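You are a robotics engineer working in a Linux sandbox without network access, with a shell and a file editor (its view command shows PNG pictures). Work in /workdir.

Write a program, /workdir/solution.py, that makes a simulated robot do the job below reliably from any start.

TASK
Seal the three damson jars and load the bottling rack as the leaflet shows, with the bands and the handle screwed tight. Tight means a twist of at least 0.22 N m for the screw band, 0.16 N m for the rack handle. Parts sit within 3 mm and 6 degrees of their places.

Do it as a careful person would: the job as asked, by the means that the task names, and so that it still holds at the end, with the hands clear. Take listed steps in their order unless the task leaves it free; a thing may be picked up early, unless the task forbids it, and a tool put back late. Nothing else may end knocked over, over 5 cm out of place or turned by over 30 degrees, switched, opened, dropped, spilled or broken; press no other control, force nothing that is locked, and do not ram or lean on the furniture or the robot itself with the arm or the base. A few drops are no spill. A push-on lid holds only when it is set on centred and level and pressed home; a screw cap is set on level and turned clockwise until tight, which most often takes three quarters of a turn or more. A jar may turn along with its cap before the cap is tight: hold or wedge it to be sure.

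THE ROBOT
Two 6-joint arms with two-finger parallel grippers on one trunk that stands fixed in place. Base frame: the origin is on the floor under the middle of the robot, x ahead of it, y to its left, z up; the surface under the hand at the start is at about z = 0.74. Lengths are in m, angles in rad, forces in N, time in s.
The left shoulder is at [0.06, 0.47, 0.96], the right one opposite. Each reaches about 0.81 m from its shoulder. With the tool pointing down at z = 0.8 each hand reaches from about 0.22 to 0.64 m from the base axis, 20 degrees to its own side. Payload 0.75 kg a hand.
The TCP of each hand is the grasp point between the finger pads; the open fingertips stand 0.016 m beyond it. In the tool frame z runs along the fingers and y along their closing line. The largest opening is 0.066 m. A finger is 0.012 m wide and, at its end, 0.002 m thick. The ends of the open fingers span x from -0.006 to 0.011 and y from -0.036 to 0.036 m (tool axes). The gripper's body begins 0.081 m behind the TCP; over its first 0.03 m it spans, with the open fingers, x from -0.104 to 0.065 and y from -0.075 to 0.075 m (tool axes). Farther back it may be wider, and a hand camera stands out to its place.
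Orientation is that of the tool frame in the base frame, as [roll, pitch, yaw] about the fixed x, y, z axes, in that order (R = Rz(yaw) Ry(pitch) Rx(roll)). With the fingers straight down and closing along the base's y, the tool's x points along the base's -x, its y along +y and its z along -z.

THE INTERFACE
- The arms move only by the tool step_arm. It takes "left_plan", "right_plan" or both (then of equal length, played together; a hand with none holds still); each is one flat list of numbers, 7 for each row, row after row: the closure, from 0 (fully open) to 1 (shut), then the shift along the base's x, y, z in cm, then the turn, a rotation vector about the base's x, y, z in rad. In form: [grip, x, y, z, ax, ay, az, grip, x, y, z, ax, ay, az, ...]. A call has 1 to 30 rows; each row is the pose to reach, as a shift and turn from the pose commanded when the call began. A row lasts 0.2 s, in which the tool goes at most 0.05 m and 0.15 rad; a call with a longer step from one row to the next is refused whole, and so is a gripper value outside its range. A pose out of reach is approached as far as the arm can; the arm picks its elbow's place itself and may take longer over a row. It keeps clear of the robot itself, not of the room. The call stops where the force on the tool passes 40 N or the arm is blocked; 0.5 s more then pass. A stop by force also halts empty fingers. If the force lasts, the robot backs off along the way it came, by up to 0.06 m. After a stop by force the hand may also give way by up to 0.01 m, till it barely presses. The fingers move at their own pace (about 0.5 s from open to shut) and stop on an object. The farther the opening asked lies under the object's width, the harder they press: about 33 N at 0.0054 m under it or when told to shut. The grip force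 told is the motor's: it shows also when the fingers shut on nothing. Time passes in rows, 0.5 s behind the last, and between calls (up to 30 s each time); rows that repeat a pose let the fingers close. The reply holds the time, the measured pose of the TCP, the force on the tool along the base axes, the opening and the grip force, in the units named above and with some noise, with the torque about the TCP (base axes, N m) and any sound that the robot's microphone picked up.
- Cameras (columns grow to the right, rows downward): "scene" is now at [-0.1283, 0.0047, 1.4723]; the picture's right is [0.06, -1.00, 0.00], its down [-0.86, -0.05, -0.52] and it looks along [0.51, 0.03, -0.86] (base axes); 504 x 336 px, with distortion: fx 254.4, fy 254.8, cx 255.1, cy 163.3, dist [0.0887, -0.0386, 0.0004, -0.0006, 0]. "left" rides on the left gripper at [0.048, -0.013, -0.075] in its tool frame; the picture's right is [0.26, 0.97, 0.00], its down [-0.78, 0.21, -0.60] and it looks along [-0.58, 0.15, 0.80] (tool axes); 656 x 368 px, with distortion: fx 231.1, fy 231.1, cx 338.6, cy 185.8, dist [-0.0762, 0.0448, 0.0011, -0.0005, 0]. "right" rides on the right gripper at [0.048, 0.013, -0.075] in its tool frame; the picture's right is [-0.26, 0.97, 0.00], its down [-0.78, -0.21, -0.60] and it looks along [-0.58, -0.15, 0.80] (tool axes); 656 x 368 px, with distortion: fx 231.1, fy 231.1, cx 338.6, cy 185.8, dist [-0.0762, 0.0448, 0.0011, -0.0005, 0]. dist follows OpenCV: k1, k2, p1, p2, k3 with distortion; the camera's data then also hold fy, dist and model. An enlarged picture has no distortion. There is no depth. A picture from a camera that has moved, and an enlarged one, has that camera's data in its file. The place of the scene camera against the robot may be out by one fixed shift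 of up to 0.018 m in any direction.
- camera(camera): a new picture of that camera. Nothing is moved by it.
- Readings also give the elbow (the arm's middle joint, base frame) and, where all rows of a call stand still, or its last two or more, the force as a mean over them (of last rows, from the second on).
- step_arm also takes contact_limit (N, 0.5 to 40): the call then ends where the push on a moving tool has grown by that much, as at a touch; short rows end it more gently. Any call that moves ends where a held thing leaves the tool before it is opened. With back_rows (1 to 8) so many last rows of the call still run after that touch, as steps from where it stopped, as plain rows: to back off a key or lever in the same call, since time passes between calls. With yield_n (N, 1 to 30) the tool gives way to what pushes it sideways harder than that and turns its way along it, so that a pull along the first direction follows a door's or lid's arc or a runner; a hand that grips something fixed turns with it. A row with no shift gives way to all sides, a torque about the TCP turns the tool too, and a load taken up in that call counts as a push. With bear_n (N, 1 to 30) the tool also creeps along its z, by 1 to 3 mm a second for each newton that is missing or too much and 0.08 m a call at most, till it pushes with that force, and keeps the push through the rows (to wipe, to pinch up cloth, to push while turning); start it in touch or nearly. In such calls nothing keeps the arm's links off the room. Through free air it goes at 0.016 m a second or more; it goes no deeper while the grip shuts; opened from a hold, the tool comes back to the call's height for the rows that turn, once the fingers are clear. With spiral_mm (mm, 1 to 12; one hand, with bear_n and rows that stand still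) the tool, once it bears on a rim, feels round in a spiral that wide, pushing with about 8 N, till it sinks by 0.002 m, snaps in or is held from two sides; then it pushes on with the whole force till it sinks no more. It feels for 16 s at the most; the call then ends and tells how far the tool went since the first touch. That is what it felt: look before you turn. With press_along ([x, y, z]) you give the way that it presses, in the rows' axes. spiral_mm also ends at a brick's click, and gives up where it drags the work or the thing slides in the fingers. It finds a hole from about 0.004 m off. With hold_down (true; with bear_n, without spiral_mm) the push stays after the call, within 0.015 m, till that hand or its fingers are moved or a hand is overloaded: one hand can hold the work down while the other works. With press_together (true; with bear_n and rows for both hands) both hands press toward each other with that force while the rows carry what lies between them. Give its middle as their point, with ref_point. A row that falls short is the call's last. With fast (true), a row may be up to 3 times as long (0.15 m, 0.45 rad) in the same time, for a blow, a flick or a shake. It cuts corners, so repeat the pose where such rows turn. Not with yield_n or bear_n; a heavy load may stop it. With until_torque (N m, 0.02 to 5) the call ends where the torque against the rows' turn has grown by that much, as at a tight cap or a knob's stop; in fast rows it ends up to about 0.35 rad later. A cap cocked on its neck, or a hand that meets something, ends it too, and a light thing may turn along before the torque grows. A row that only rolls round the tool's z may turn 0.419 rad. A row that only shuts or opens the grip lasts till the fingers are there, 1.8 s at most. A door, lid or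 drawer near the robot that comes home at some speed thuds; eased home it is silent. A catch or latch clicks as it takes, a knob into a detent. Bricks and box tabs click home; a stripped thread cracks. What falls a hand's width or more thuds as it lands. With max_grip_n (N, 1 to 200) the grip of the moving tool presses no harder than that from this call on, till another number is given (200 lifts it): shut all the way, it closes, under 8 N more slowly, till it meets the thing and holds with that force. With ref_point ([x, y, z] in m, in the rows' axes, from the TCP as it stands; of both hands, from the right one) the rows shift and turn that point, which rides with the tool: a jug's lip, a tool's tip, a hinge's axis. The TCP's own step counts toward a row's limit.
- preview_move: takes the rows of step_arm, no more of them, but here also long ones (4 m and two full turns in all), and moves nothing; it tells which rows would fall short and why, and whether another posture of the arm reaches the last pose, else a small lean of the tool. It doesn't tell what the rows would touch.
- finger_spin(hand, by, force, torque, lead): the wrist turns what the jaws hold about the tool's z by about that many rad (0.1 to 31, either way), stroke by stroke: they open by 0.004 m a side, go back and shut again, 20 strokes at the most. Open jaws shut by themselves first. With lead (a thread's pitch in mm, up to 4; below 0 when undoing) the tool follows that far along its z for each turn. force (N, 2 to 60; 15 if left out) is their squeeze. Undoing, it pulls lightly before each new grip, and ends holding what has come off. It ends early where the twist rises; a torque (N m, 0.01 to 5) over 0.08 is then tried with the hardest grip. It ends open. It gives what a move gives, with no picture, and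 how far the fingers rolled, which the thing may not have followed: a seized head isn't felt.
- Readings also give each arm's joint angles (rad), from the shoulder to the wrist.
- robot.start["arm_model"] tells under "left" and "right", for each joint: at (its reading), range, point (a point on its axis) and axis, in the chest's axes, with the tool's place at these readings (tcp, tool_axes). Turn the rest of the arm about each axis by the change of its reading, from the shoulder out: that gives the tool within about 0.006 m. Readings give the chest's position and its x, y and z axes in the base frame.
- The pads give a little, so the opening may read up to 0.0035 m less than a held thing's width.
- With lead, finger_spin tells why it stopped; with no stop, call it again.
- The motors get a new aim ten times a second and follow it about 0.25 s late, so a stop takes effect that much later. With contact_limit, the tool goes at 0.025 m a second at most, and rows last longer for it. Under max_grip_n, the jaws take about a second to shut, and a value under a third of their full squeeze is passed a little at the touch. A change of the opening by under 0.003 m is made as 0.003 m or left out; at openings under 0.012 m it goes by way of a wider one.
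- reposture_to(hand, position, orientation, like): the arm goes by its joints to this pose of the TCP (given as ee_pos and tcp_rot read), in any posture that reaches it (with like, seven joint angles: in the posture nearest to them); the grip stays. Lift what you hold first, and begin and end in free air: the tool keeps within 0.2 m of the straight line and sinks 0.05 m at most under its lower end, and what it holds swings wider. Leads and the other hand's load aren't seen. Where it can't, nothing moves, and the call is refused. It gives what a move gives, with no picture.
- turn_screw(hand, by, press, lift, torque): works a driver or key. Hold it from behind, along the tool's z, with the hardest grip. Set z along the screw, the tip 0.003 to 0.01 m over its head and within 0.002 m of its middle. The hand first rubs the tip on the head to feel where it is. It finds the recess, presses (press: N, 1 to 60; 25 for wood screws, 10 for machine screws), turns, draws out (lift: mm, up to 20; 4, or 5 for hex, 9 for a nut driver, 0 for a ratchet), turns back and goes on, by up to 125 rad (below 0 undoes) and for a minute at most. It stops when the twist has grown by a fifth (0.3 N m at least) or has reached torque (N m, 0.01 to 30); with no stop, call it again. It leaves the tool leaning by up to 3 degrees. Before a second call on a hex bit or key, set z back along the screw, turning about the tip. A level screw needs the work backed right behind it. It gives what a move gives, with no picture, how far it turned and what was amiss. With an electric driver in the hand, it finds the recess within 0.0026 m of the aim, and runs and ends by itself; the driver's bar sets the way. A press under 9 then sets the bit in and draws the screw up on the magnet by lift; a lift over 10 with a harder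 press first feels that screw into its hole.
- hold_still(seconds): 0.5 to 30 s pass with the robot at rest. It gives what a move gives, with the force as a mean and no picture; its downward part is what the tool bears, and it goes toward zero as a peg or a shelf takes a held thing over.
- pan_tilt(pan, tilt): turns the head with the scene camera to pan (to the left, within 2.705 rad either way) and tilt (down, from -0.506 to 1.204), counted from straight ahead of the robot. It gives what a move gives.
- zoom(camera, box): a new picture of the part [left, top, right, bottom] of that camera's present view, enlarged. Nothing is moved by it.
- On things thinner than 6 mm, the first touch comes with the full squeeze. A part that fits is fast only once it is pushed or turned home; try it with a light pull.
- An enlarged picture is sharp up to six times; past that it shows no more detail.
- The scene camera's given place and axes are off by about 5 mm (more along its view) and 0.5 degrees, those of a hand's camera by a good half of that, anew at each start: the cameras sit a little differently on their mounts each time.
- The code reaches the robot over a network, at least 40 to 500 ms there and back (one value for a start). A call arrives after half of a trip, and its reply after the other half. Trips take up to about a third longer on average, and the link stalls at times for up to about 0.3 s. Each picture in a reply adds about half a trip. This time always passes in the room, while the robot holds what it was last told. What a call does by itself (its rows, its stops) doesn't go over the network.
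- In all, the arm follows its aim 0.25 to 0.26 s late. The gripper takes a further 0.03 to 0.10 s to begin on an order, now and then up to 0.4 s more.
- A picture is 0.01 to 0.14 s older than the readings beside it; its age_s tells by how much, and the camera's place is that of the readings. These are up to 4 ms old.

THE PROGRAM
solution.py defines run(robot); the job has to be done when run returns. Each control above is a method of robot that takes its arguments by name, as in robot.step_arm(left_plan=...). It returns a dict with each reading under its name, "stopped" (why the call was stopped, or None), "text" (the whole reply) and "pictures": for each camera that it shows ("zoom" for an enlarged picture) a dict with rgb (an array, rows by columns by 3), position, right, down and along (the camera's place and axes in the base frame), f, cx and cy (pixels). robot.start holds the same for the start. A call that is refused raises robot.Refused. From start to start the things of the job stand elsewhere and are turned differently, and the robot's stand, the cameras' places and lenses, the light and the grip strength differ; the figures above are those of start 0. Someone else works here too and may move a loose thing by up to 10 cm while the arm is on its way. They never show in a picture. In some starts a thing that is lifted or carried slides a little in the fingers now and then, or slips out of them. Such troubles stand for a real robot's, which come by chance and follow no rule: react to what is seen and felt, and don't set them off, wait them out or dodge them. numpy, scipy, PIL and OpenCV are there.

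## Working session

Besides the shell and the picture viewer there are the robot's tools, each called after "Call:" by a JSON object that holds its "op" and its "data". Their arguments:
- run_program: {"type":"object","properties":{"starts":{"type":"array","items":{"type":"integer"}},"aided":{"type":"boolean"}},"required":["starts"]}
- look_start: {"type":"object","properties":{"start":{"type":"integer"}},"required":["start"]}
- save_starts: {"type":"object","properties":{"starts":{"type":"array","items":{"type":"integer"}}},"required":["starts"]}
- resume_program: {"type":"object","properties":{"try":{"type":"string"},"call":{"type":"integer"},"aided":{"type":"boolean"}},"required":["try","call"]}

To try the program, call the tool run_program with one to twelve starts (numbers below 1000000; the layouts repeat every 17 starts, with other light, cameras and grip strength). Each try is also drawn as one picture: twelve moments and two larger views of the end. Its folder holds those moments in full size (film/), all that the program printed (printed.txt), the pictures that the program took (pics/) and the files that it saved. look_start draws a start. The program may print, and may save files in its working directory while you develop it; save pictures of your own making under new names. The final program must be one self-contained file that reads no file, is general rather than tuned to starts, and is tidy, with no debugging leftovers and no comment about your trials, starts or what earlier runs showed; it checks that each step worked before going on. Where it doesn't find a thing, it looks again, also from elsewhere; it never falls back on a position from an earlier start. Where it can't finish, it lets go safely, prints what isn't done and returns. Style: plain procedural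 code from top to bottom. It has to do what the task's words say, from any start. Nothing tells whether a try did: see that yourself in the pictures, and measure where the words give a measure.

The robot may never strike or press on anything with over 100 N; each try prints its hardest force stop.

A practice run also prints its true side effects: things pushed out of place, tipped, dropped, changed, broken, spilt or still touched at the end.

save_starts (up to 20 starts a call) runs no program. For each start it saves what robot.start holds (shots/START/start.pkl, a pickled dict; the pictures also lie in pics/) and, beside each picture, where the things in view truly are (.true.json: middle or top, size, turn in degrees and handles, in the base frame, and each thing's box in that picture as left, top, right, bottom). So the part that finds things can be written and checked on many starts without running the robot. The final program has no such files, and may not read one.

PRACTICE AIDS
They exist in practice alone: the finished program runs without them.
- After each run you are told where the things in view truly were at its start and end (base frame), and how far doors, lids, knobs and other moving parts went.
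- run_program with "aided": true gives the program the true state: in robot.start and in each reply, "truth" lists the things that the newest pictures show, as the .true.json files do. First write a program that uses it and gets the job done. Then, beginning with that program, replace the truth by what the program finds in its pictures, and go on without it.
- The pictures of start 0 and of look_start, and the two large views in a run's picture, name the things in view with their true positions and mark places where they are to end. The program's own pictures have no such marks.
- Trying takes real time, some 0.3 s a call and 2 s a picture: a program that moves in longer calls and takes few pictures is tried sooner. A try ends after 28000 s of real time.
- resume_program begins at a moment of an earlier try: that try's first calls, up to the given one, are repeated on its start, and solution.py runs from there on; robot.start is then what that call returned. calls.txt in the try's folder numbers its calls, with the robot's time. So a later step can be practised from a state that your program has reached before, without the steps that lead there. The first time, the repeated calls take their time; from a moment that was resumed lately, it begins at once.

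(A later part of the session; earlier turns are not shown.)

```bash
cd /workdir; cat src/a_core.py src/c_vision.py
```

```text
"""Seal three damson jars and load the bottling rack as the leaflet shows."""
import itertools

import cv2
import numpy as np
from scipy.optimize import least_squares
from scipy.spatial.transform import Rotation

# ---------------------------------------------------------------- geometry

TABLE = 0.74
UP = np.array([0.0, 0.0, 1.0])
EYE = np.eye(3)
DOWN = np.diag([-1.0, 1.0, -1.0])


def norm(v):
    return float(np.linalg.norm(v))


def unit(v):
    return np.asarray(v, float) / max(norm(v), 1e-12)


def cross(a, b):
    return np.array([a[1] * b[2] - a[2] * b[1], a[2] * b[0] - a[0] * b[2], a[0] * b[1] - a[1] * b[0]])


def rx(a):
    c, s = np.cos(a), np.sin(a)
    return np.array([[1, 0, 0], [0, c, -s], [0, s, c]])


def ry(a):
    c, s = np.cos(a), np.sin(a)
    return np.array([[c, 0, s], [0, 1, 0], [-s, 0, c]])


def rz(a):
    c, s = np.cos(a), np.sin(a)
    return np.array([[c, -s, 0], [s, c, 0], [0, 0, 1]])


def turn(v):
    """The rotation matrix of a rotation vector."""
    return cv2.Rodrigues(np.asarray(v, float))[0]


def turn_of(R):
    """The rotation vector of a rotation matrix."""
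    return Rotation.from_matrix(R).as_rotvec()


def angle(a, b):
    return float(np.arctan2(norm(cross(a, b)), np.dot(a, b)))


def swing(a, b):
    """The smallest rotation that takes direction a to direction b."""
    axis = cross(a, b)
    if norm(axis) < 1e-9:
        axis = cross(a, [0.6, 0.7, 0.3])
    return turn(unit(axis) * angle(a, b))


def heading(a):
    return np.array([np.cos(a), np.sin(a), 0.0])


def compose(a, b):
    """Poses are (position, rotation) pairs; this is pose b, given in frame a, in a's own frame of reference."""
    return a[0] + a[1] @ b[0], a[1] @ b[1]


def invert(a):
    return -a[1].T @ a[0], a[1].T


def shifted(a, d):
    return a[0] + d, a[1]


# ---------------------------------------------------------------- the arms' kinematics

SIDE = {"left": -1, "right": 1}
OTHER = {"left": "right", "right": "left"}
SHOULDER = {hand: np.array([0.06, -0.47 * s, 0.96]) for hand, s in SIDE.items()}
UPPER_ARM = np.array([0.05955, 0.0, 0.3])
FOREARM = 0.3
WRIST_TO_TCP = 0.1997
LINK_TO_TOOL = np.array([[0, 0, 1.0], [0, 1, 0], [-1, 0, 0]])
# Joint ranges that are used: the elbow stays bent and the wrist stays away from its straight, singular posture.
JOINT_MIN = np.array([-1.2, -1.1, 0.42, -2.9, 0.28, -2.97])
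JOINT_MAX = np.array([1.7, 1.21, 2.9, 2.9, 2.12, 2.97])
OVERRUN = np.array([0.05, 0.01, 0.02, 0.05, 0.04, 0.05])  # how far a move that is under way may pass them
MAX_OPENING = 0.066

ARM = {}


def chain(hand, q):
    """The nominal tool pose at joint angles q, with the joints' axes and a point on each."""
    s, base = SIDE[hand], SHOULDER[hand]
    waist = rz(s * q[0])
    upper = waist @ ry(q[1])
    fore = upper @ ry(q[2] - np.pi / 2)
    rolled = fore @ rx(s * q[3])
    palm = rolled @ ry(q[4]) @ rx(s * q[5])
    elbow = base + upper @ UPPER_ARM
    wrist = elbow + FOREARM * fore[:, 0]
    axes = np.array([s * UP, waist[:, 1], waist[:, 1], s * fore[:, 0], rolled[:, 1], s * palm[:, 0]])
    points = np.array([base, base, elbow, wrist, wrist, wrist])
    return wrist + WRIST_TO_TCP * palm[:, 0], palm @ LINK_TO_TOOL, axes, points


def forward(hand, q):
    return chain(hand, q)[:2]


def inverse(hand, pose):
    """Joint angles for a nominal tool pose, or None where it is out of reach."""
    s, palm = SIDE[hand], pose[1] @ LINK_TO_TOOL.T
    w = pose[0] - WRIST_TO_TCP * palm[:, 0] - SHOULDER[hand]
    out, a, d = np.hypot(w[0], w[1]), norm(UPPER_ARM), norm(w)
    if not 0.05 < d < a + FOREARM - 1e-4:
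        return None
    kink = np.arctan2(UPPER_ARM[0], UPPER_ARM[2])
    waist = np.arctan2(w[1], w[0])
    lift = np.arctan2(out, w[2]) - np.arccos((a * a + d * d - FOREARM ** 2) / (2 * a * d)) - kink
    bend = np.pi - np.arccos((a * a + FOREARM ** 2 - d * d) / (2 * a * FOREARM)) + kink
    M = (rz(waist) @ ry(lift + bend - np.pi / 2)).T @ palm
    return np.array([s * waist, lift, bend, s * np.arctan2(M[1, 0], -M[2, 0]),
                     np.arccos(np.clip(M[0, 0], -1, 1)), s * np.arctan2(M[0, 1], M[0, 2])])


def gravity_levers(q):
    """How hard the arm's weight pulls on each joint, as a lever arm in m."""
    pitch = q[1] + q[2] - np.pi / 2
    upper = UPPER_ARM[0] * np.cos(q[1]) + UPPER_ARM[2] * np.sin(q[1])
    palm = 0.03 * (np.cos(pitch) * np.cos(q[4]) - np.sin(pitch) * np.cos(q[3]) * np.sin(q[4]))
    fore = 0.52 * FOREARM * np.cos(pitch) + palm
    twist = -0.03 * np.cos(pitch) * np.sin(q[3]) * np.sin(q[4])
    nod = 0.03 * (np.cos(pitch) * np.cos(q[3]) * np.cos(q[4]) - np.sin(pitch) * np.sin(q[4]))
    return np.array([0.0, 0.83 * upper + fore, fore, twist, nod, 0.0])


# An arm's errors: joint zeros (6), bending under its weight (6), base shift and turn (6), camera shift and turn (6).
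ERROR_SPREAD = np.array([0.02, 0.02, 0.02, 0.03, 0.03, 0.04, 1e-6, 0.03, 0.06, 0.1, 0.1, 1e-6,
                         0.008, 0.008, 0.008, 0.01, 0.01, 0.01, 0.004, 0.004, 0.004, 0.008, 0.008, 0.008])


def camera_pose(hand, q, errors=None):
    """Where a hand's camera truly is when its arm reads q."""
    e = ARM[hand]["errors"] if errors is None else errors
    p, R = forward(hand, q + e[:6] + e[6:12] * gravity_levers(q))
    B = turn(e[15:18])
    flange = SHOULDER[hand] + e[12:15] + B @ (p - SHOULDER[hand]), B @ R
    mount = ARM[hand]["mount"]
    return compose(flange, (mount[0] + e[18:21], turn(e[21:24]) @ mount[1]))


def tool_pose(hand, q=None):
    """Where the fingers truly are when the arm reads q (by default: now)."""
    return compose(camera_pose(hand, ARM[hand]["q"] if q is None else q), ARM[hand]["fingers"])


def joints_for(hand, pose, margin=0.0):
    """The readings at which the fingers truly have this pose, or None where the arm cannot take it."""
    e, mount = ARM[hand]["errors"], ARM[hand]["mount"]
    camera = compose(pose, invert(ARM[hand]["fingers"]))
    p, R = compose(camera, invert((mount[0] + e[18:21], turn(e[21:24]) @ mount[1])))
    B = turn(-e[15:18])
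    q = inverse(hand, (SHOULDER[hand] + B @ (p - SHOULDER[hand] - e[12:15]), B @ R))
    if q is None:
        return None
    q = q - e[:6]
    q = q - e[6:12] * gravity_levers(q)
    q[5] = (q[5] + np.pi) % (2 * np.pi) - np.pi
    return q if (q > JOINT_MIN + margin).all() and (q < JOINT_MAX - margin).all() else None


# ---------------------------------------------------------------- the parts' shapes

def tube(r_out, z0, z1, edges="tbw", r_in=0.0, x=0.0, y=0.0):
    """A tube or cylinder, sizes in mm. Edges that show: t(op) and b(ottom) rims, T and B inner rims, w(all).

    A g among them marks glass, which hides only glass.
    """
    return (x / 1e3, y / 1e3, r_in / 1e3, r_out / 1e3, z0 / 1e3, z1 / 1e3, edges)


CUPS = [0.066 * heading(np.pi / 2 + k * 2 * np.pi / 3) for k in range(3)]
SHAPE = {
    "rack": [tube(104.6, 0, 4, "t"), tube(13.8, 4, 20, "tw"), tube(3, 20, 34.2, "tw")]
    + [tube(34.45, 4, 26, "tTw", 31.5, 1e3 * c[0], 1e3 * c[1]) for c in CUPS],
    "jar": [tube(30, 0, 64, "bwg"), tube(26, 64, 84, "g"), tube(20.2, 84, 92, "g"), tube(27.3, 3, 63, "w"),
            tube(23, 63, 81, "")],
    "ring": [tube(26, 0, 2.4, "tbTBw", 21)],
    "lid": [tube(26, 0, 9.2)],
    "band": [tube(29.6, 0, 3.6, "bB", 28), tube(29.35, 3.6, 22.9, "tw", 28), tube(28.4, 21.6, 23.7, "TB", 20)],
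    "handle": [tube(14, 0, 4, "tbBw", 3.3), tube(8, 4, 95.4, "w"), tube(16.95, 95.4, 134.7, "tbTw", 4.1)],
    "thermometer": [tube(0.3, 0, 2, "b"), tube(1.3, 2, 4, ""), tube(2.9, 4, 85.4, "w"), tube(20.8, 85.4, 98)],
}
# Between the fingers, a band's wall mirrors them and loses its colour; there it is known by all of its edges instead.
SHAPE["held band"] = SHAPE["band"][:2] + [tube(28.4, 21.6, 23.7, "tTB", 20)]
# A jar on its side is known by the outline of its dark fruit.
SHAPE["lying jar"] = [tube(27, 3, 62, "bw"), tube(23.2, 67, 80, "tw"), tube(17.7, 80, 86.5, "tw")]
# Arcs that show on a jar's glass top: radius, height, from and to which angle off the viewer, darker inside (1) or out.
JAR_ARCS = [(20.0, 84.3, 0, 50, -1), (23.2, 80.7, 0, 150, 1), (26.7, 78.0, 0, 90, 1), (26.4, 80.4, 0, 30, -1),
            (25.9, 83.9, 30, 180, 1), (20.0, 91.9, 70, 180, 1), (20.6, 84.0, 135, 180, 1), (29.3, 65.3, 60, 115, 1)]
HEIGHT = {kind: max(t[5] for t in tubes) for kind, tubes in SHAPE.items()}
RADIUS = {kind: max(t[3] for t in tubes) for kind, tubes in SHAPE.items()}
SIZE = {kind: np.hypot(HEIGHT[kind], RADIUS[kind]) for kind in SHAPE}
# Parts that stand out by their colour are found by their outline in this mix of the log red, green and blue.
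TINT = {"ring": np.array([1.0, -1.0, 0.0]), "band": np.array([0.4, 0.6, -1.0]), "jar": np.array([-0.5, -0.4, -0.3])}


def middle(kind, pose):
    return pose[0] + pose[1][:, 2] * HEIGHT[kind] / 2


def lying(kind, pose):
    """Whether this is a jar that has fallen over."""
    return kind == "jar" and pose[1][2, 2] < 0.7


def opaque(kind):
    return [t for t in SHAPE[kind] if "g" not in t[6]]


def hidden(eye, points, tubes, slack=0.0003):
    """Which of the points lie behind one of the tubes, seen from eye (all in the tubes' frame)."""
    ray, out = points - eye, np.zeros(len(points), bool)
    a = ray[:, 0] ** 2 + ray[:, 1] ** 2 + 1e-18
    dz = np.where(np.abs(ray[:, 2]) < 1e-9, 1e-9, ray[:, 2])
    for x, y, r_in, r_out, z0, z1, _ in tubes:
        ox, oy = eye[0] - x, eye[1] - y
        b, c = ray[:, 0] * ox + ray[:, 1] * oy, ox * ox + oy * oy
        t0, t1 = (z0 + slack - eye[2]) / dz, (z1 - slack - eye[2]) / dz
        square = b * b - a * (c - (r_out - slack) ** 2)
        root = np.sqrt(np.maximum(square, 0))
        enter = np.maximum(np.maximum(np.minimum(t0, t1), 0), (-b - root) / a)
        leave = np.minimum(np.minimum(np.maximum(t0, t1), 1), (-b + root) / a)
        hit = (square > 0) & (enter < leave)
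        if r_in > 0:
            square = b * b - a * (c - (r_in + slack) ** 2)
            root = np.sqrt(np.maximum(square, 0))
            hit &= ~((square > 0) & ((-b - root) / a <= enter) & ((-b + root) / a >= leave))
        out |= hit
    return out


def outline(kind, pose, eye, step):
    """Points on the part's visible edges, a step apart, with their tangents and outward directions."""
    eye, layers, tinted = pose[1].T @ (eye - pose[0]), {}, kind in TINT
    kind = "lying jar" if lying(kind, pose) else kind
    for x, y, r_in, r_out, z0, z1, edges in SHAPE[kind]:
        found = layers.setdefault("g" in edges, [np.zeros((0, 9))])
        for mark, r, z, cap, wall in (("t", r_out, z1, 1, 1), ("b", r_out, z0, -1, 1),
                                      ("T", r_in, z1, 1, -1), ("B", r_in, z0, -1, -1)):
            if mark in edges:
                a = np.linspace(0, 2 * np.pi, max(8, int(2 * np.pi * r / step)), endpoint=False)
                radial = np.stack([np.cos(a), np.sin(a), 0 * a], 1)
                P = [x, y, z] + r * radial
                rim = np.hstack([P, radial[:, [1, 0, 2]] * [-1, 1, 0], wall * radial + cap * UP])
                if tinted:
                    rim = rim[cap * (eye[2] - z) * wall * ((eye - P) * radial).sum(1) < 0]
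                found.append(rim)
        off = np.hypot(eye[0] - x, eye[1] - y)
        if "w" in edges and off > r_out:
            n = max(1, int((z1 - z0) / step))
            heights = np.outer(z0 + (z1 - z0) * (np.arange(n) + 0.5) / n, UP)
            for sign in (-1, 1):
                radial = heading(np.arctan2(eye[1] - y, eye[0] - x) + sign * np.arccos(r_out / off))
                found.append(np.hstack([[x, y, 0] + r_out * radial + heights, np.tile(np.r_[UP, radial], (n, 1))]))
    layers = {glass: np.vstack(found) for glass, found in layers.items()}
    found = [P[~hidden(eye, P[:, :3], SHAPE[kind] if glass else opaque(kind))] for glass, P in layers.items()]
    for r, z, start, end, sign in JAR_ARCS if kind == "jar" else ():
        a = np.arange(np.radians(start), np.radians(end), 700 * step / r) + 350 * step / r
        a = np.arctan2(eye[1], eye[0]) + np.r_[a, -a]
        radial = np.stack([np.cos(a), np.sin(a), 0 * a], 1)
        found.append(np.hstack([(r * radial + z * UP) / 1e3, radial[:, [1, 0, 2]] * [-1, 1, 0], sign * radial]))
    found = np.vstack(found)
    return pose[0] + found[:, :3] @ pose[1].T, found[:, 3:6] @ pose[1].T, found[:, 6:] @ pose[1].T


# ---------------------------------------------------------------- pictures

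def project(view, points):
    X = (np.asarray(points) - view["pose"][0]) @ view["pose"][1]
    depth = np.maximum(X[..., 2], 1e-3)
    x, y = X[..., 0] / depth, X[..., 1] / depth
    if view["dist"] is not None:
        k1, k2, p1, p2, k3 = view["dist"]
        r2 = np.minimum(x * x + y * y, 4.0)
        k = 1 + r2 * (k1 + r2 * (k2 + r2 * k3))
        x, y = x * k + 2 * p1 * x * y + p2 * (r2 + 2 * x * x), y * k + p1 * (r2 + 2 * y * y) + 2 * p2 * x * y
    return np.stack([view["cx"] + view["fx"] * x, view["cy"] + view["fy"] * y], -1)


def read_view(picture):
    """A picture with its camera's data as read; "log" is its smoothed logarithm, "mask" what is not to be used."""
    u, _, vt = np.linalg.svd(np.stack([picture["right"], picture["down"], picture["along"]], 1))
    rgb = np.asarray(picture["rgb"])
    return {"rgb": rgb, "log": cv2.GaussianBlur(np.log(rgb.astype(np.float32) + 20), (0, 0), 0.8),
            "pose": (np.array(picture["position"], float), u @ vt), "mask": np.zeros(rgb.shape[:2], bool),
            "fx": picture["f"], "fy": picture.get("fy", picture["f"]), "cx": picture["cx"], "cy": picture["cy"],
            "dist": picture.get("dist")}


def in_view(view, pixels, border=3):
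    rows, cols = view["mask"].shape
    u, v = pixels[..., 0], pixels[..., 1]
    inside = (u > border) & (u < cols - 1 - border) & (v > border) & (v < rows - 1 - border)
    inside[inside] = ~view["mask"][v[inside].astype(int), u[inside].astype(int)]
    return inside


def pixel_size(view, point):
    """The length in m that one pixel covers at a point."""
    return max(0.03, (point - view["pose"][0]) @ view["pose"][1][:, 2]) / view["fx"]


def sample(image, pixels):
    pixels = pixels.astype(np.float32)
    return cv2.remap(image, pixels[..., 0], pixels[..., 1], cv2.INTER_LINEAR, borderMode=cv2.BORDER_REPLICATE)


def image_edges(view, P, tangent, outward):
    """Pixels of edge points, and the edges' outward normals in the picture."""
    p = project(view, P)
    along = project(view, P + 1e-4 * tangent) - p
    n = along[:, ::-1] * [1, -1] / (np.linalg.norm(along, axis=1)[:, None] + 1e-12)
    n *= np.where(((project(view, P + 1e-4 * outward) - p) * n).sum(1) < 0, -1, 1)[:, None]
    return p, n


def seen_edges(view, kind, pose, covers=(), spacing=5.0):
    """A part's edge points that no other part (covers: kind and pose) hides, with their pixels and normals."""
    eye = view["pose"][0]
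    P, tangent, outward = outline(kind, pose, eye, max(spacing * pixel_size(view, pose[0]), 0.0008))
    keep = (P - eye) @ view["pose"][1][:, 2] > 0.02
    for other, (p, R) in covers:
        keep &= ~hidden(R.T @ (eye - p), (P - p) @ R, opaque(other), -0.0003)
    return (P[keep],) + image_edges(view, P[keep], tangent[keep], outward[keep])


def nearest_edges(view, tint, p, n, reach):
    """For each pixel, the offset along its normal to the best edge within about reach pixels, and that edge's weight."""
    step = max(0.5, reach / 6)
    s = np.arange(-np.ceil(2 * reach / step) - 2, np.ceil(2 * reach / step) + 2.5) * step
    line = p[:, None] + s[:, None] * n[:, None]
    side = (n[:, ::-1] * [1, -1])[:, None]
    profile = sum(sample(view["log"], line + k * side) for k in (-1.2, 0, 1.2)) / 3
    rise = (profile[:, 2:] - profile[:, :-2]) / min(2 * step, 2.5)
    g = np.linalg.norm(rise, axis=2) if tint is None else np.maximum(-rise @ tint, 0) * 1.5
    peaks = (g[:, 1:-1] > g[:, :-2]) & (g[:, 1:-1] >= g[:, 2:])
    score = np.sqrt(np.minimum(g[:, 1:-1], 0.3)) * peaks * np.exp(-0.5 * (s[2:-2] / reach) ** 2)
    i, rows = score.argmax(1) + 1, np.arange(len(g))
    a, b, c = g[rows, i - 1], g[rows, i], g[rows, i + 1]
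    real = score.max(1) > 0
    offset = s[i + 1] + step * 0.5 * (a - c) / np.minimum(a - 2 * b + c, -1e-9) * real
    return offset, np.clip((b - 0.012) / 0.05, 0, 1) * real


def edge_field(view, tint, blur):
    """Two images that tell each pixel's edge direction, weighted by how distinct the edge is."""
    key = (None if tint is None else tuple(tint), round(blur, 1))
    if key not in view:
        for old in [old for old in view if isinstance(old, tuple)][:-3]:
            del view[old]
        image = view["log"] if tint is None else (view["log"] @ tint.astype(np.float32))[..., None]
        gy, gx = np.gradient(image, axis=(0, 1))
        xx, yy, xy = (gx * gx).sum(2), (gy * gy).sum(2), (gx * gy).sum(2)
        if tint is None:
            shading = sum(np.square(cv2.GaussianBlur(g, (0, 0), 3)).sum(2) for g in (gx, gy))
            field = np.dstack([xx - yy, 2 * xy]) / (xx + yy + 3 * shading + 0.04 ** 2)[..., None]
        else:
            field = -np.dstack([gx, gy]) / np.sqrt(xx + yy + 0.08 ** 2)[..., None]
        field[view["mask"]] = 0
        field[[0, -1]] = field[:, [0, -1]] = 0
        view[key] = cv2.GaussianBlur(field.astype(np.float32), (0, 0), blur)
    return view[key]


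def edge_match(view, tint, pixels, n, blur):
    """How well edges with normals n lie on the picture's edges, summed, for each row of their pixels."""
    if tint is None:
        n = np.stack([n[:, 0] ** 2 - n[:, 1] ** 2, 2 * n[:, 0] * n[:, 1]], 1)
    return np.einsum("spk,pk->s", sample(edge_field(view, tint, blur), pixels), n)


def moved(pose, centre, motion):
    """The pose after a motion: a shift and a rotation vector about centre."""
    R = turn(motion[3:])
    return centre + motion[:3] + R @ (pose[0] - centre), R @ pose[1]


def match_shifts(view, parts, shifts, stride, covers, spacing=8.0):
    """How well the parts' edges lie on the picture's after each of the shifts, which are a stride (pixels) apart."""
    score, count = np.zeros(len(shifts)), 1
    for i, (kind, pose) in enumerate(parts):
        P, p, n = seen_edges(view, kind, pose, list(covers) + parts[:i] + parts[i + 1:], spacing)
        if len(p):
            flow = (project(view, P + 1e-3 * EYE[:, None]) - p).reshape(3, -1) / 1e-3
            score += edge_match(view, TINT.get(kind), p + (shifts @ flow).reshape(len(shifts), -1, 2), n, 0.6 * stride)
            count += len(p)
    return score / count


def slide(view, parts, centre, spread, motion, reach, depth, covers, rolls):
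    """Search a grid around motion, reach across the line of sight and depth along it, for the best matches of edges."""
    size, eye, now = pixel_size(view, centre), view["pose"][0], centre + motion[:3]
    stride = max(0.7, reach / size / 11)
    steps = np.arange(-np.ceil(reach / size / stride), np.ceil(reach / size / stride) + 1) * stride
    ray, freedom = unit(now - eye), np.diag(np.square(spread[:3]))
    to_pixels = (project(view, now + 1e-3 * EYE) - project(view, now)).T / 1e-3
    across = freedom @ to_pixels.T @ np.linalg.inv(to_pixels @ freedom @ to_pixels.T)
    depths = np.linspace(-depth, depth, 5) if depth > 2 * stride * size else [0.0]
    grid = np.stack(np.meshgrid(steps, steps, depths), -1).reshape(-1, 3) @ np.vstack([across.T, ray])
    peaks = []
    for roll in rolls:
        trial = np.r_[motion[:3], turn_of(turn(roll * (UP if spread[3] < spread[5] else ray)) @ turn(motion[3:]))]
        score = match_shifts(view, [(kind, moved(pose, centre, trial)) for kind, pose in parts], grid, stride, covers)
        score *= np.exp(-0.01 * np.square((motion[:3] + grid) / spread[:3]).sum(1))
        for _ in range(3):
            i = score.argmax()
            peaks.append((score[i], trial + np.r_[grid[i], 0, 0, 0]))
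            apart = grid - grid[i]
            score[np.linalg.norm(apart - 0.8 * np.outer(apart @ ray, ray), axis=1) < 2.2 * stride * size] = -1
    peaks.sort(key=lambda peak: -peak[0])
    return [motion for score, motion in peaks[:4] if score >= min(0.7 * peaks[0][0], peaks[0][0])]


def refine(edges_at, centre, spread, motion, reach):
    """Least squares for the motion that lays edges on the pictures'.

    edges_at(motion) lists (view, tint, points, pixels, normals); spread is the prior's (3 m, 3 rad); reach is in m.
    """
    prior, motion = np.diag(1 / np.square(spread)), np.array(motion, float)
    fit = {"motion": motion, "good": 0.0, "count": 0, "info": 0 * prior}
    for wide in list(reach * 0.75 ** np.arange(max(2, int(np.log(reach / 0.0002) / 0.29)))) + [0]:
        rows = []
        for view, tint, P, p, n in edges_at(motion):
            keep = in_view(view, p)
            if keep.any():
                P, p, n, size = P[keep], p[keep], n[keep], pixel_size(view, centre)
                floor = max(1.0, 0.0003 / size)
                width = max(floor, wide / size)
                offset, weight = nearest_edges(view, tint, p, n, width)
                J = np.stack([((project(view, P + 1e-4 * d) - p) * n).sum(1) for d in EYE], 1) / 1e-4
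                J = np.hstack([J, np.cross(P - centre - motion[:3], J)])
                rows.append(np.column_stack([J / width, offset / width, weight, np.full(len(P), width / floor)]))
        if not rows:
            return fit
        rows = np.vstack(rows)
        J, offset, weight, step = rows[:, :6], rows[:, 6], rows[:, 7], np.zeros(6)
        trust = min(1.0, 60 / len(rows)) / 0.4 ** 2
        for _ in range(4):
            w = trust * weight / (1 + ((offset - J @ step) / 0.5) ** 2)
            info = (J * w[:, None]).T @ J
            step = np.linalg.solve(info + prior, J.T @ (w * offset) - prior @ motion)
        motion = np.r_[motion[:3] + step[:3], turn_of(turn(step[3:]) @ turn(motion[3:]))]
        good = float(np.mean((np.abs(offset - J @ step) * rows[:, 8] < 0.9) * np.minimum(1, 2 * weight)))
        fit = {"motion": motion, "good": good, "count": len(rows), "info": info}
    return fit


def align(views, parts, spread, search=0.0, covers=(), reach=0.001, roll=0.0):
    """Fit parts (kind and pose), moving as one body, to the views; fit["pose"] is that of the first part.

    They may be off by search (m) and roll (rad) as a whole, and after that their edges by reach (m).
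    """
    centre = middle(*parts[0])

    def edges_at(motion):
        now = [(k, moved(pose, centre, motion)) for k, pose in parts]
        return [(view, TINT.get(k)) + seen_edges(view, k, pose, list(covers) + now[:i] + now[i + 1:])
                for view in views for i, (k, pose) in enumerate(now)]

    starts, spread, rolls = [np.zeros(6)], np.array(spread), np.linspace(-roll, roll, 5 if roll else 1)
    if search:
        depth = min(0.016, 2 / norm(unit(centre - views[0]["pose"][0]) / spread[:3]))
        starts = [slide(views[0], parts, centre, spread, rough, 0.3 * search, 0.6 * depth, covers, 0.3 * rolls)[0]
                  for rough in slide(views[0], parts, centre, spread, starts[0], search, depth, covers, rolls)]
    fit = max((refine(edges_at, centre, spread, start, max(reach, search / 25)) for start in starts),
              key=lambda fit: fit["good"] * fit["count"] ** 0.3 - 0.02 * norm(fit["motion"] / spread) ** 2)
    fit["pose"], fit["centre"] = moved(parts[0][1], centre, fit["motion"]), centre + fit["motion"][:3]
    return fit
```

```bash
cd /workdir; cat src/h_plan.py
```

```text
# ---------------------------------------------------------------- choosing grips

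STROKE_STEP = np.pi / 24
STEADY_BEND = 0.62  # with its elbow straighter than this (rad), an arm jumps by millimetres
REGRIP_COST = 5.0
UPRIGHT = (0, 12, -12, 24, -24, 35, -35, 45, -45, 55)
LYING = (0, 10, 20, 30, 35, -35, 45, -45, 55, -55, 65, -65, 78, -78, 90, -90, 110, -110)
UPSIDE_DOWN = (135, -135, 140, -140, 146, -146)
FETCHING_COST = 4  # grips that cost this much are with the very fingertips, and only fetch a part from far out
# Where a part is held: the place on it (mm beyond its axis, beside it and up), its width there (mm), how far that is
# behind the fingertips (mm), a cost, and the angles (degrees) between the tool and the part's axis.
HOLDS = {
    "jar": [((0, 0, 79), 53, 7, 0, UPRIGHT), ((0, 0, 75), 53, -2, 4, (55,)), ((0, 0, 72), 53, -11, 8, (56,)),
            ((0, 0, 43), 60, 9, 9, (35, -35, 45, -45, 55, -55, 64))],
    "ring": [((0, 23.5, 1.2), 5, 4.4, 0, UPRIGHT), ((0, -23.5, 1.2), 5, 4.4, 0, UPRIGHT)],
    "lid": [((0, 0, 5), 52, 4.2, 0, UPRIGHT), ((-6, 0, 5), 52, 4.2, 4, (42, 45, 48)), ((-11, 0, 5), 52, 4.2, 8, (44, 46, 48)),
            ((0, 0, 4.2), 52, 4.2, 1, UPSIDE_DOWN)],
    "band": [((0, 0, 15), 60, 8, 0, UPRIGHT), ((-5, 0, 15), 59, 0, 4, (43, 46, 49)), ((-11, 0, 15), 58, 0, 8, (45, 47.5, 50)),
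             ((0, 0, 9), 60, 8, 1, UPSIDE_DOWN)],
    "handle": [((0, 0, 117), 34, 7, 0, LYING), ((0, 0, 83), 16, 4, 1, (70, -70, 90, -90, 110, -110))],
    "thermometer": [((0, 0, 91.5), 42, 7, 0, LYING), ((0, 0, 66), 5.5, 5, 1, (70, -70, 90, -90, 110, -110, 128, -128, 136, -136)),
                    ((0, 0, 45), 5.5, 6, 1, (150, -150, 165, -165))],
}
# The angles between which the hand's camera sees both a part and the seat that it goes into.
SEAT_LEAN = {"jar": (-46, 36), "lid": (-46, 46), "band": (-46, 46), "handle": (-1, 21), "thermometer": (-1, 36)}
WEIGHT = {"jar": 2.7, "ring": 0.2, "lid": 0.2, "band": 0.2, "handle": 0.8, "thermometer": 0.2}


def pad_point(up, below):
    """The middle of the finger's face where it stands this far above its lowest corner, up being a tool direction."""
    rim = np.array([finger_section(back, 0, 1)[corner] for back, corner in ((40, 0), (0, 0), (0, 2), (40, 2))])
    heights = rim @ up - (rim @ up).min() - below
    cuts = [a + (b - a) * p / (p - q) for a, b, p, q in zip(rim, rim[1:], heights, heights[1:]) if p * q < 0]
    return np.mean(cuts, axis=0) * [1, 0, 1]


def grips(kind):
    """The ways to hold a part; "pose" is the part's pose in the tool's frame."""
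    found = []
    for place, width, back, cost, leans in HOLDS[kind]:
        for lean in np.radians(leans):
            R = (ry(-lean) @ DOWN).T
            pad = np.array([PAD - 0.07e-3 * back, 0, TIP - back / 1e3])
            if kind in ("ring", "lid"):
                pad = pad_point(np.sign(np.cos(lean)) * R[:, 2], back / 1e3)
            found.append({"pose": (pad - R @ place / 1e3, R), "pad": pad, "lean": lean, "number": len(found),
                          "cost": cost + 0.15 * (lean < 0) + 2 * max(0, -lean - 0.25) * (kind in FLAT and lean > -1.5),
                          "width": width / 1e3, "opening": min(MAX_OPENING, (width + (8 if width < 20 else 16)) / 1e3)})
    return found


def mishaps(kind, hand, grip):
    """How often this grip has been taken without the move ending well."""
    return WORLD["mishaps"].count((kind, hand, grip["number"]))


def way_out(tool):
    """The direction in which open fingers come and go."""
    return unit(UP - tool[1][:, 2])


def posture_cost(q):
    """Stretched, twisted and nearly singular postures are less exact."""
    limits = np.exp(-(np.minimum(q - JOINT_MIN, JOINT_MAX - q)) / 0.12).sum()
    return float(limits + 2 * np.exp((JOINT_MIN[2] - q[2]) / 0.3) + 0.25 * q[3] ** 2 + 0.02 * q[5] ** 2)


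def tool_at(pose, grip, spin):
    return compose((pose[0], pose[1] @ rz(spin)), invert(grip["pose"]))


def stance_cost(hand, tool, spheres, skip, bound=np.inf, rise=0.02):
    """How awkward it is to have the tool there and to come and go; infinite where it cannot be done."""
    askew = 6 * tool[1][2, 1] ** 2
    q = joints_for(hand, tool, 0.02) if tool[1][2, 2] < -0.4 and askew < bound else None
    if q is None or posture_cost(q) + askew > bound:
        return np.inf
    around = arm_spheres(hand, q, spheres)
    solid = around[around[:, 3] > 0]
    room = min(gap(around, skip, 0.015), gap(solid, skip, 0.02) - 0.004, headroom(solid) - 0.004)
    out = joints_for(hand, shifted(tool, 0.035 * way_out(tool)), 0.02)
    up = joints_for(hand, shifted(tool, rise * UP), 0.02)
    if room < 0.001 or headroom(around) < -0.004 or out is None or up is None or np.abs(up - q).max() > 1:
        return np.inf
    for share in (0.5, 1):
        room = min(room, gap(around + np.r_[0.035 * share * way_out(tool), 0], skip, 0.015))
    cost = max(posture_cost(q), posture_cost(up)) + 2.5 * np.exp(-room / 0.004) + askew
    cost += 300 * max(0.0, -headroom(around))
    return cost if room > 0.001 else np.inf


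def spins(pose):
    """Turns about a part's axis that are worth trying; the first has the jaws level."""
    axis = pose[1][:, 2]
    if abs(axis[2]) > 0.985:
        return np.arange(24) * np.pi / 12
    level = pose[1].T @ cross(UP, axis)
    first = np.arctan2(level[1], level[0]) - np.pi / 2
    return [first + half + off for off in (0, 0.2, -0.2, 0.35, -0.35, 0.5, -0.5, 0.6, -0.6) for half in (0, np.pi)]


def best_stance(hand, pose, grip, skip, rise=0.02):
    """The cost and tool pose of the best way to have the jaws round a part that has this pose."""
    spheres, best = hand_spheres(grip["opening"]), (np.inf, None)
    for spin in spins(pose):
        tool = tool_at(pose, grip, spin)
        cost = stance_cost(hand, tool, spheres, skip, best[0], rise)
        if cost < best[0]:
            best = cost, tool
    return best


def stances(kind, pose, skip, rise=0.02):
    """For each hand and grip (by its number) that can be had at this pose, the cost; a lying jar is taken by its body."""
    found = {}
    for hand in SIDE:
        if norm((pose[0] - SHOULDER[hand])[:2]) < 0.8 + HEIGHT[kind]:
            for number, grip in enumerate(grips(kind)):
                cost, tool = best_stance(hand, pose, grip, skip, rise)
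                if tool is not None and not (lying(kind, pose) and by_neck(kind, grip)):
                    cost += grip["cost"] + mishaps(kind, hand, grip)
                    cost += 400 * max(0.0, shoulder_load(hand, joints_for(hand, tool), WEIGHT[kind]) - EASY_LOAD)
                    found[hand, number] = cost + 1.5 * (1 + tool[1][2, 2])
    return found


def best_stroke(hand, pose, grip, skip, bend):
    """Tool poses, a step apart, along the longest clockwise turn of a part by this grip, the elbow keeping this bend."""
    spheres, run, best = hand_spheres(grip["opening"]), [], []
    tools = [tool_at(pose, grip, -i * STROKE_STEP) for i in range(round(2 * np.pi / STROKE_STEP))]
    free = [stance_cost(hand, tool, spheres, skip, 3.0) < np.inf and joints_for(hand, tool)[2] > bend for tool in tools]
    for tool, usable in zip(2 * tools, 2 * free):
        if not usable or run and np.abs(joints_for(hand, tool) - joints_for(hand, run[-1])).max() > 3 * STROKE_STEP:
            run = []
        run = run + [tool] if usable else []
        best = max(best, run, key=len)
    return best


# ---------------------------------------------------------------- choosing the next move

def lying_on(part):
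    """The loose parts that lie over this one."""
    def covered(a, b):
        eye = a["pose"][0] + 50 * UP
        p, R = b["pose"]
        return hidden(R.T @ (eye - p), (outline(a["kind"], a["pose"], eye, 0.002)[0] - p) @ R, SHAPE[b["kind"]]).sum()

    return [other for other in loose() if other is not part and covered(part, other) > covered(other, part)]


def resting_poses(part):
    """Poses in which a part can be put down on the bare table: some for each arm and some for both.

    A lid or band that is upside down is righted by way of standing it on its edge.
    """
    kind, table = part["kind"], WORLD["table"]
    spots = [p for p in table_grid(0.02).reshape(-1, 3) if cv2.pointPolygonTest(table, p[:2].tolist(), True) > 0.02]
    room = np.array([gap(np.r_[p + 0.008 * UP, 0][None], [part], 0.1) for p in spots])
    far = np.array([[norm((p - SHOULDER[hand])[:2]) for hand in SIDE] for p in spots])
    chosen, poses = [], []
    for awkward in 2 * [np.abs(far[:, 0] - 0.43), np.abs(far[:, 1] - 0.43), far.max(1), 2 * far.max(1)]:
        fresh = np.array([all(norm(p - other) > 0.07 for other in chosen) for p in spots])
        chosen.append(spots[np.argmax(np.minimum(room, SIZE[kind] + 0.04) - 0.2 * awkward + fresh + (room > 0.04))])
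    on_edge = kind in ("lid", "band") and part["pose"][1][2, 2] < 0.7
    tilts = {"handle": (0, 88.3), "thermometer": (78, 90, 180)}.get(kind, (0, 90) if on_edge else (0,))
    for spot, tilt in itertools.product(chosen, np.radians(tilts)):
        for a in np.arange(8 if np.sin(tilt) > 0.5 else 1) * np.pi / 4:
            R = rz(a) @ ry(tilt)
            pose = np.r_[(spot - 0.7 * HEIGHT[kind] * R[:, 2])[:2], resting(kind, R)], R
            spheres = carried(pose, part_spheres(kind))
            if gap(spheres, [part]) > 0.012 and cv2.pointPolygonTest(table, pose[0][:2].tolist(), True) > 0:
                poses.append(pose)
    return poses


def detour(part, starts, goals):
    """The cheapest way to a grip among goals by putting the part down once or twice.

    Gives its cost, and the first move: hand and grip number, and the pose to put it down in.
    """
    stops = [(pose, with_full_rack(stances, part["kind"], pose, [part])) for pose in resting_poses(part)]
    held, best = {key: (cost, key, None) for key, cost in starts.items()}, (np.inf, None, None)
    for _ in range(2):
        before, held = held, {}
        for pose, here in stops:
            shared = [key for key in here if key in before]
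            if shared:
                key = min(shared, key=lambda key: before[key][0] + here[key])
                cost, first, stop = before[key]
                cramped = 60 * (0.03 - gap(carried(pose, part_spheres(part["kind"])), [part]))
                for then in here:
                    total = cost + here[key] + here[then] + cramped + REGRIP_COST
                    if total < held.get(then, (np.inf,))[0]:
                        held[then] = total, first, stop or pose
        for key in set(held) & set(goals):
            if held[key][0] + goals[key] < best[0]:
                best = (held[key][0] + goals[key],) + held[key][1:]
    return best


def firm(kind, found):
    """Of the stances found, those whose grips do more than fetch the part."""
    return {key: cost for key, cost in found.items() if grips(kind)[key[1]]["cost"] < FETCHING_COST}


def seat_stances(kind, place, part):
    """The costs of the grips that can seat a part; one that leans far lets a lid or band swing when it touches."""
    found = firm(kind, stances(kind, seat_of(kind, place), [part] + stack(place), DEPTH[kind] + 0.015))
    leans, (least, most) = [np.degrees(grip["lean"]) for grip in grips(kind)], SEAT_LEAN.get(kind, (-90, 90))
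    return {key: cost * (3 if kind == "handle" else 2) + 6 * (kind in ("lid", "band") and abs(leans[key[1]]) > 40)
            for key, cost in found.items() if least < leans[key[1]] < most}


def clearing_move(part, depth=0):
    """The move (part, hand and grip, pose) that puts a part, or first what is in its way, aside."""
    starts = stances(part["kind"], part["pose"], [part])
    if lying_on(part) or not starts:
        return unblocking_move(part, depth)
    _, key, pose = detour(part, starts, {(hand, n): 0.5 * grip["cost"] + 2 * abs(abs(grip["lean"]) - 0.8) for hand in SIDE
                                         for n, grip in enumerate(grips(part["kind"]))})
    if key is None:
        raise no_room(f"the {part['kind']} cannot be put aside")
    return part, key, pose


def unblocking_move(part, depth=0):
    """The move that takes away what lies on a part or keeps the fingers from it."""
    spheres = carried(part["pose"], part_spheres(part["kind"]))
    near = [other for other in loose() if other is not part and gap_to_part(spheres, other["kind"], other["pose"]) < 0.12]
    freeing = [some for n in (1, 2) for some in itertools.combinations(near, n)
               if not lying_on(part) and stances(part["kind"], part["pose"], [part, *some])]
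    if depth > 2 or not freeing and not lying_on(part):
        raise no_room(f"the {part['kind']} cannot be reached")
    return clearing_move((lying_on(part) or freeing[0])[0], depth + 1)


def with_full_rack(function, *arguments):
    """The function's result as it would be with a jar in each cup."""
    parts = WORLD["parts"]
    WORLD["parts"] = parts + [{"kind": "jar", "pose": shifted(seat_of("jar", place), 0.006 * UP), "done": True}
                              for place in open_places("jar")]
    result = function(*arguments)
    WORLD["parts"] = parts
    return result


def in_the_way(part, kind):
    """Whether a part has to go before those of this kind are loaded: it lies on the rack, or jars would shut it in."""
    lowered = carried(shifted(part["pose"], -0.004 * UP), part_spheres(part["kind"]))
    if any(other.get("done") and gap_to_part(lowered, other["kind"], other["pose"]) < 0 for other in WORLD["parts"]):
        return True
    arguments = part["kind"], part["pose"], [part]
    shut_in = part["kind"] != kind == "jar" and not firm(part["kind"], with_full_rack(stances, *arguments))
    return shut_in and bool(stances(*arguments))


def next_move(kind):
    """What to do next for a part of this kind: the part, the hand and grip, and a place's number or a pose to go to."""
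    parts, places = loose(kind), open_places(kind)
    for other in loose():
        if in_the_way(other, kind):
            return clearing_move(other)
    if not parts:
        raise RuntimeError(f"no {kind} is found")
    starts = [{} if lying_on(part) else stances(kind, part["pose"], [part]) for part in parts]
    goals = [seat_stances(kind, place, parts[0]) for place in places]
    direct = {(i, j): min([(start[key] + goal[key], key) for key in start if key in goal] + [(4 * REGRIP_COST, ())])
              for i, start in enumerate(starts) for j, goal in enumerate(goals)}
    pairings = [list(zip(some, order_)) for some in itertools.permutations(range(len(parts)), min(len(parts), len(places)))
                for order_ in itertools.permutations(range(len(places)), len(some))]
    pairs = min(pairings, key=lambda pairs: sum(direct[pair][0] for pair in pairs))
    i, j = max(pairs, key=lambda pair: (bool(starts[pair[0]]), min(goals[pair[1]].values(), default=0)))
    if not starts[i]:
        return unblocking_move(parts[i])
    cost, key = direct[i, j]
    if cost > 1.5 * REGRIP_COST:
        longer, first, pose = detour(parts[i], starts[i], goals[j])
        if longer < cost or not key:
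            if first is None:
                raise no_room(f"no way is found to bring the {kind} to its place")
            return parts[i], first, pose
    return parts[i], key, places[j]
```

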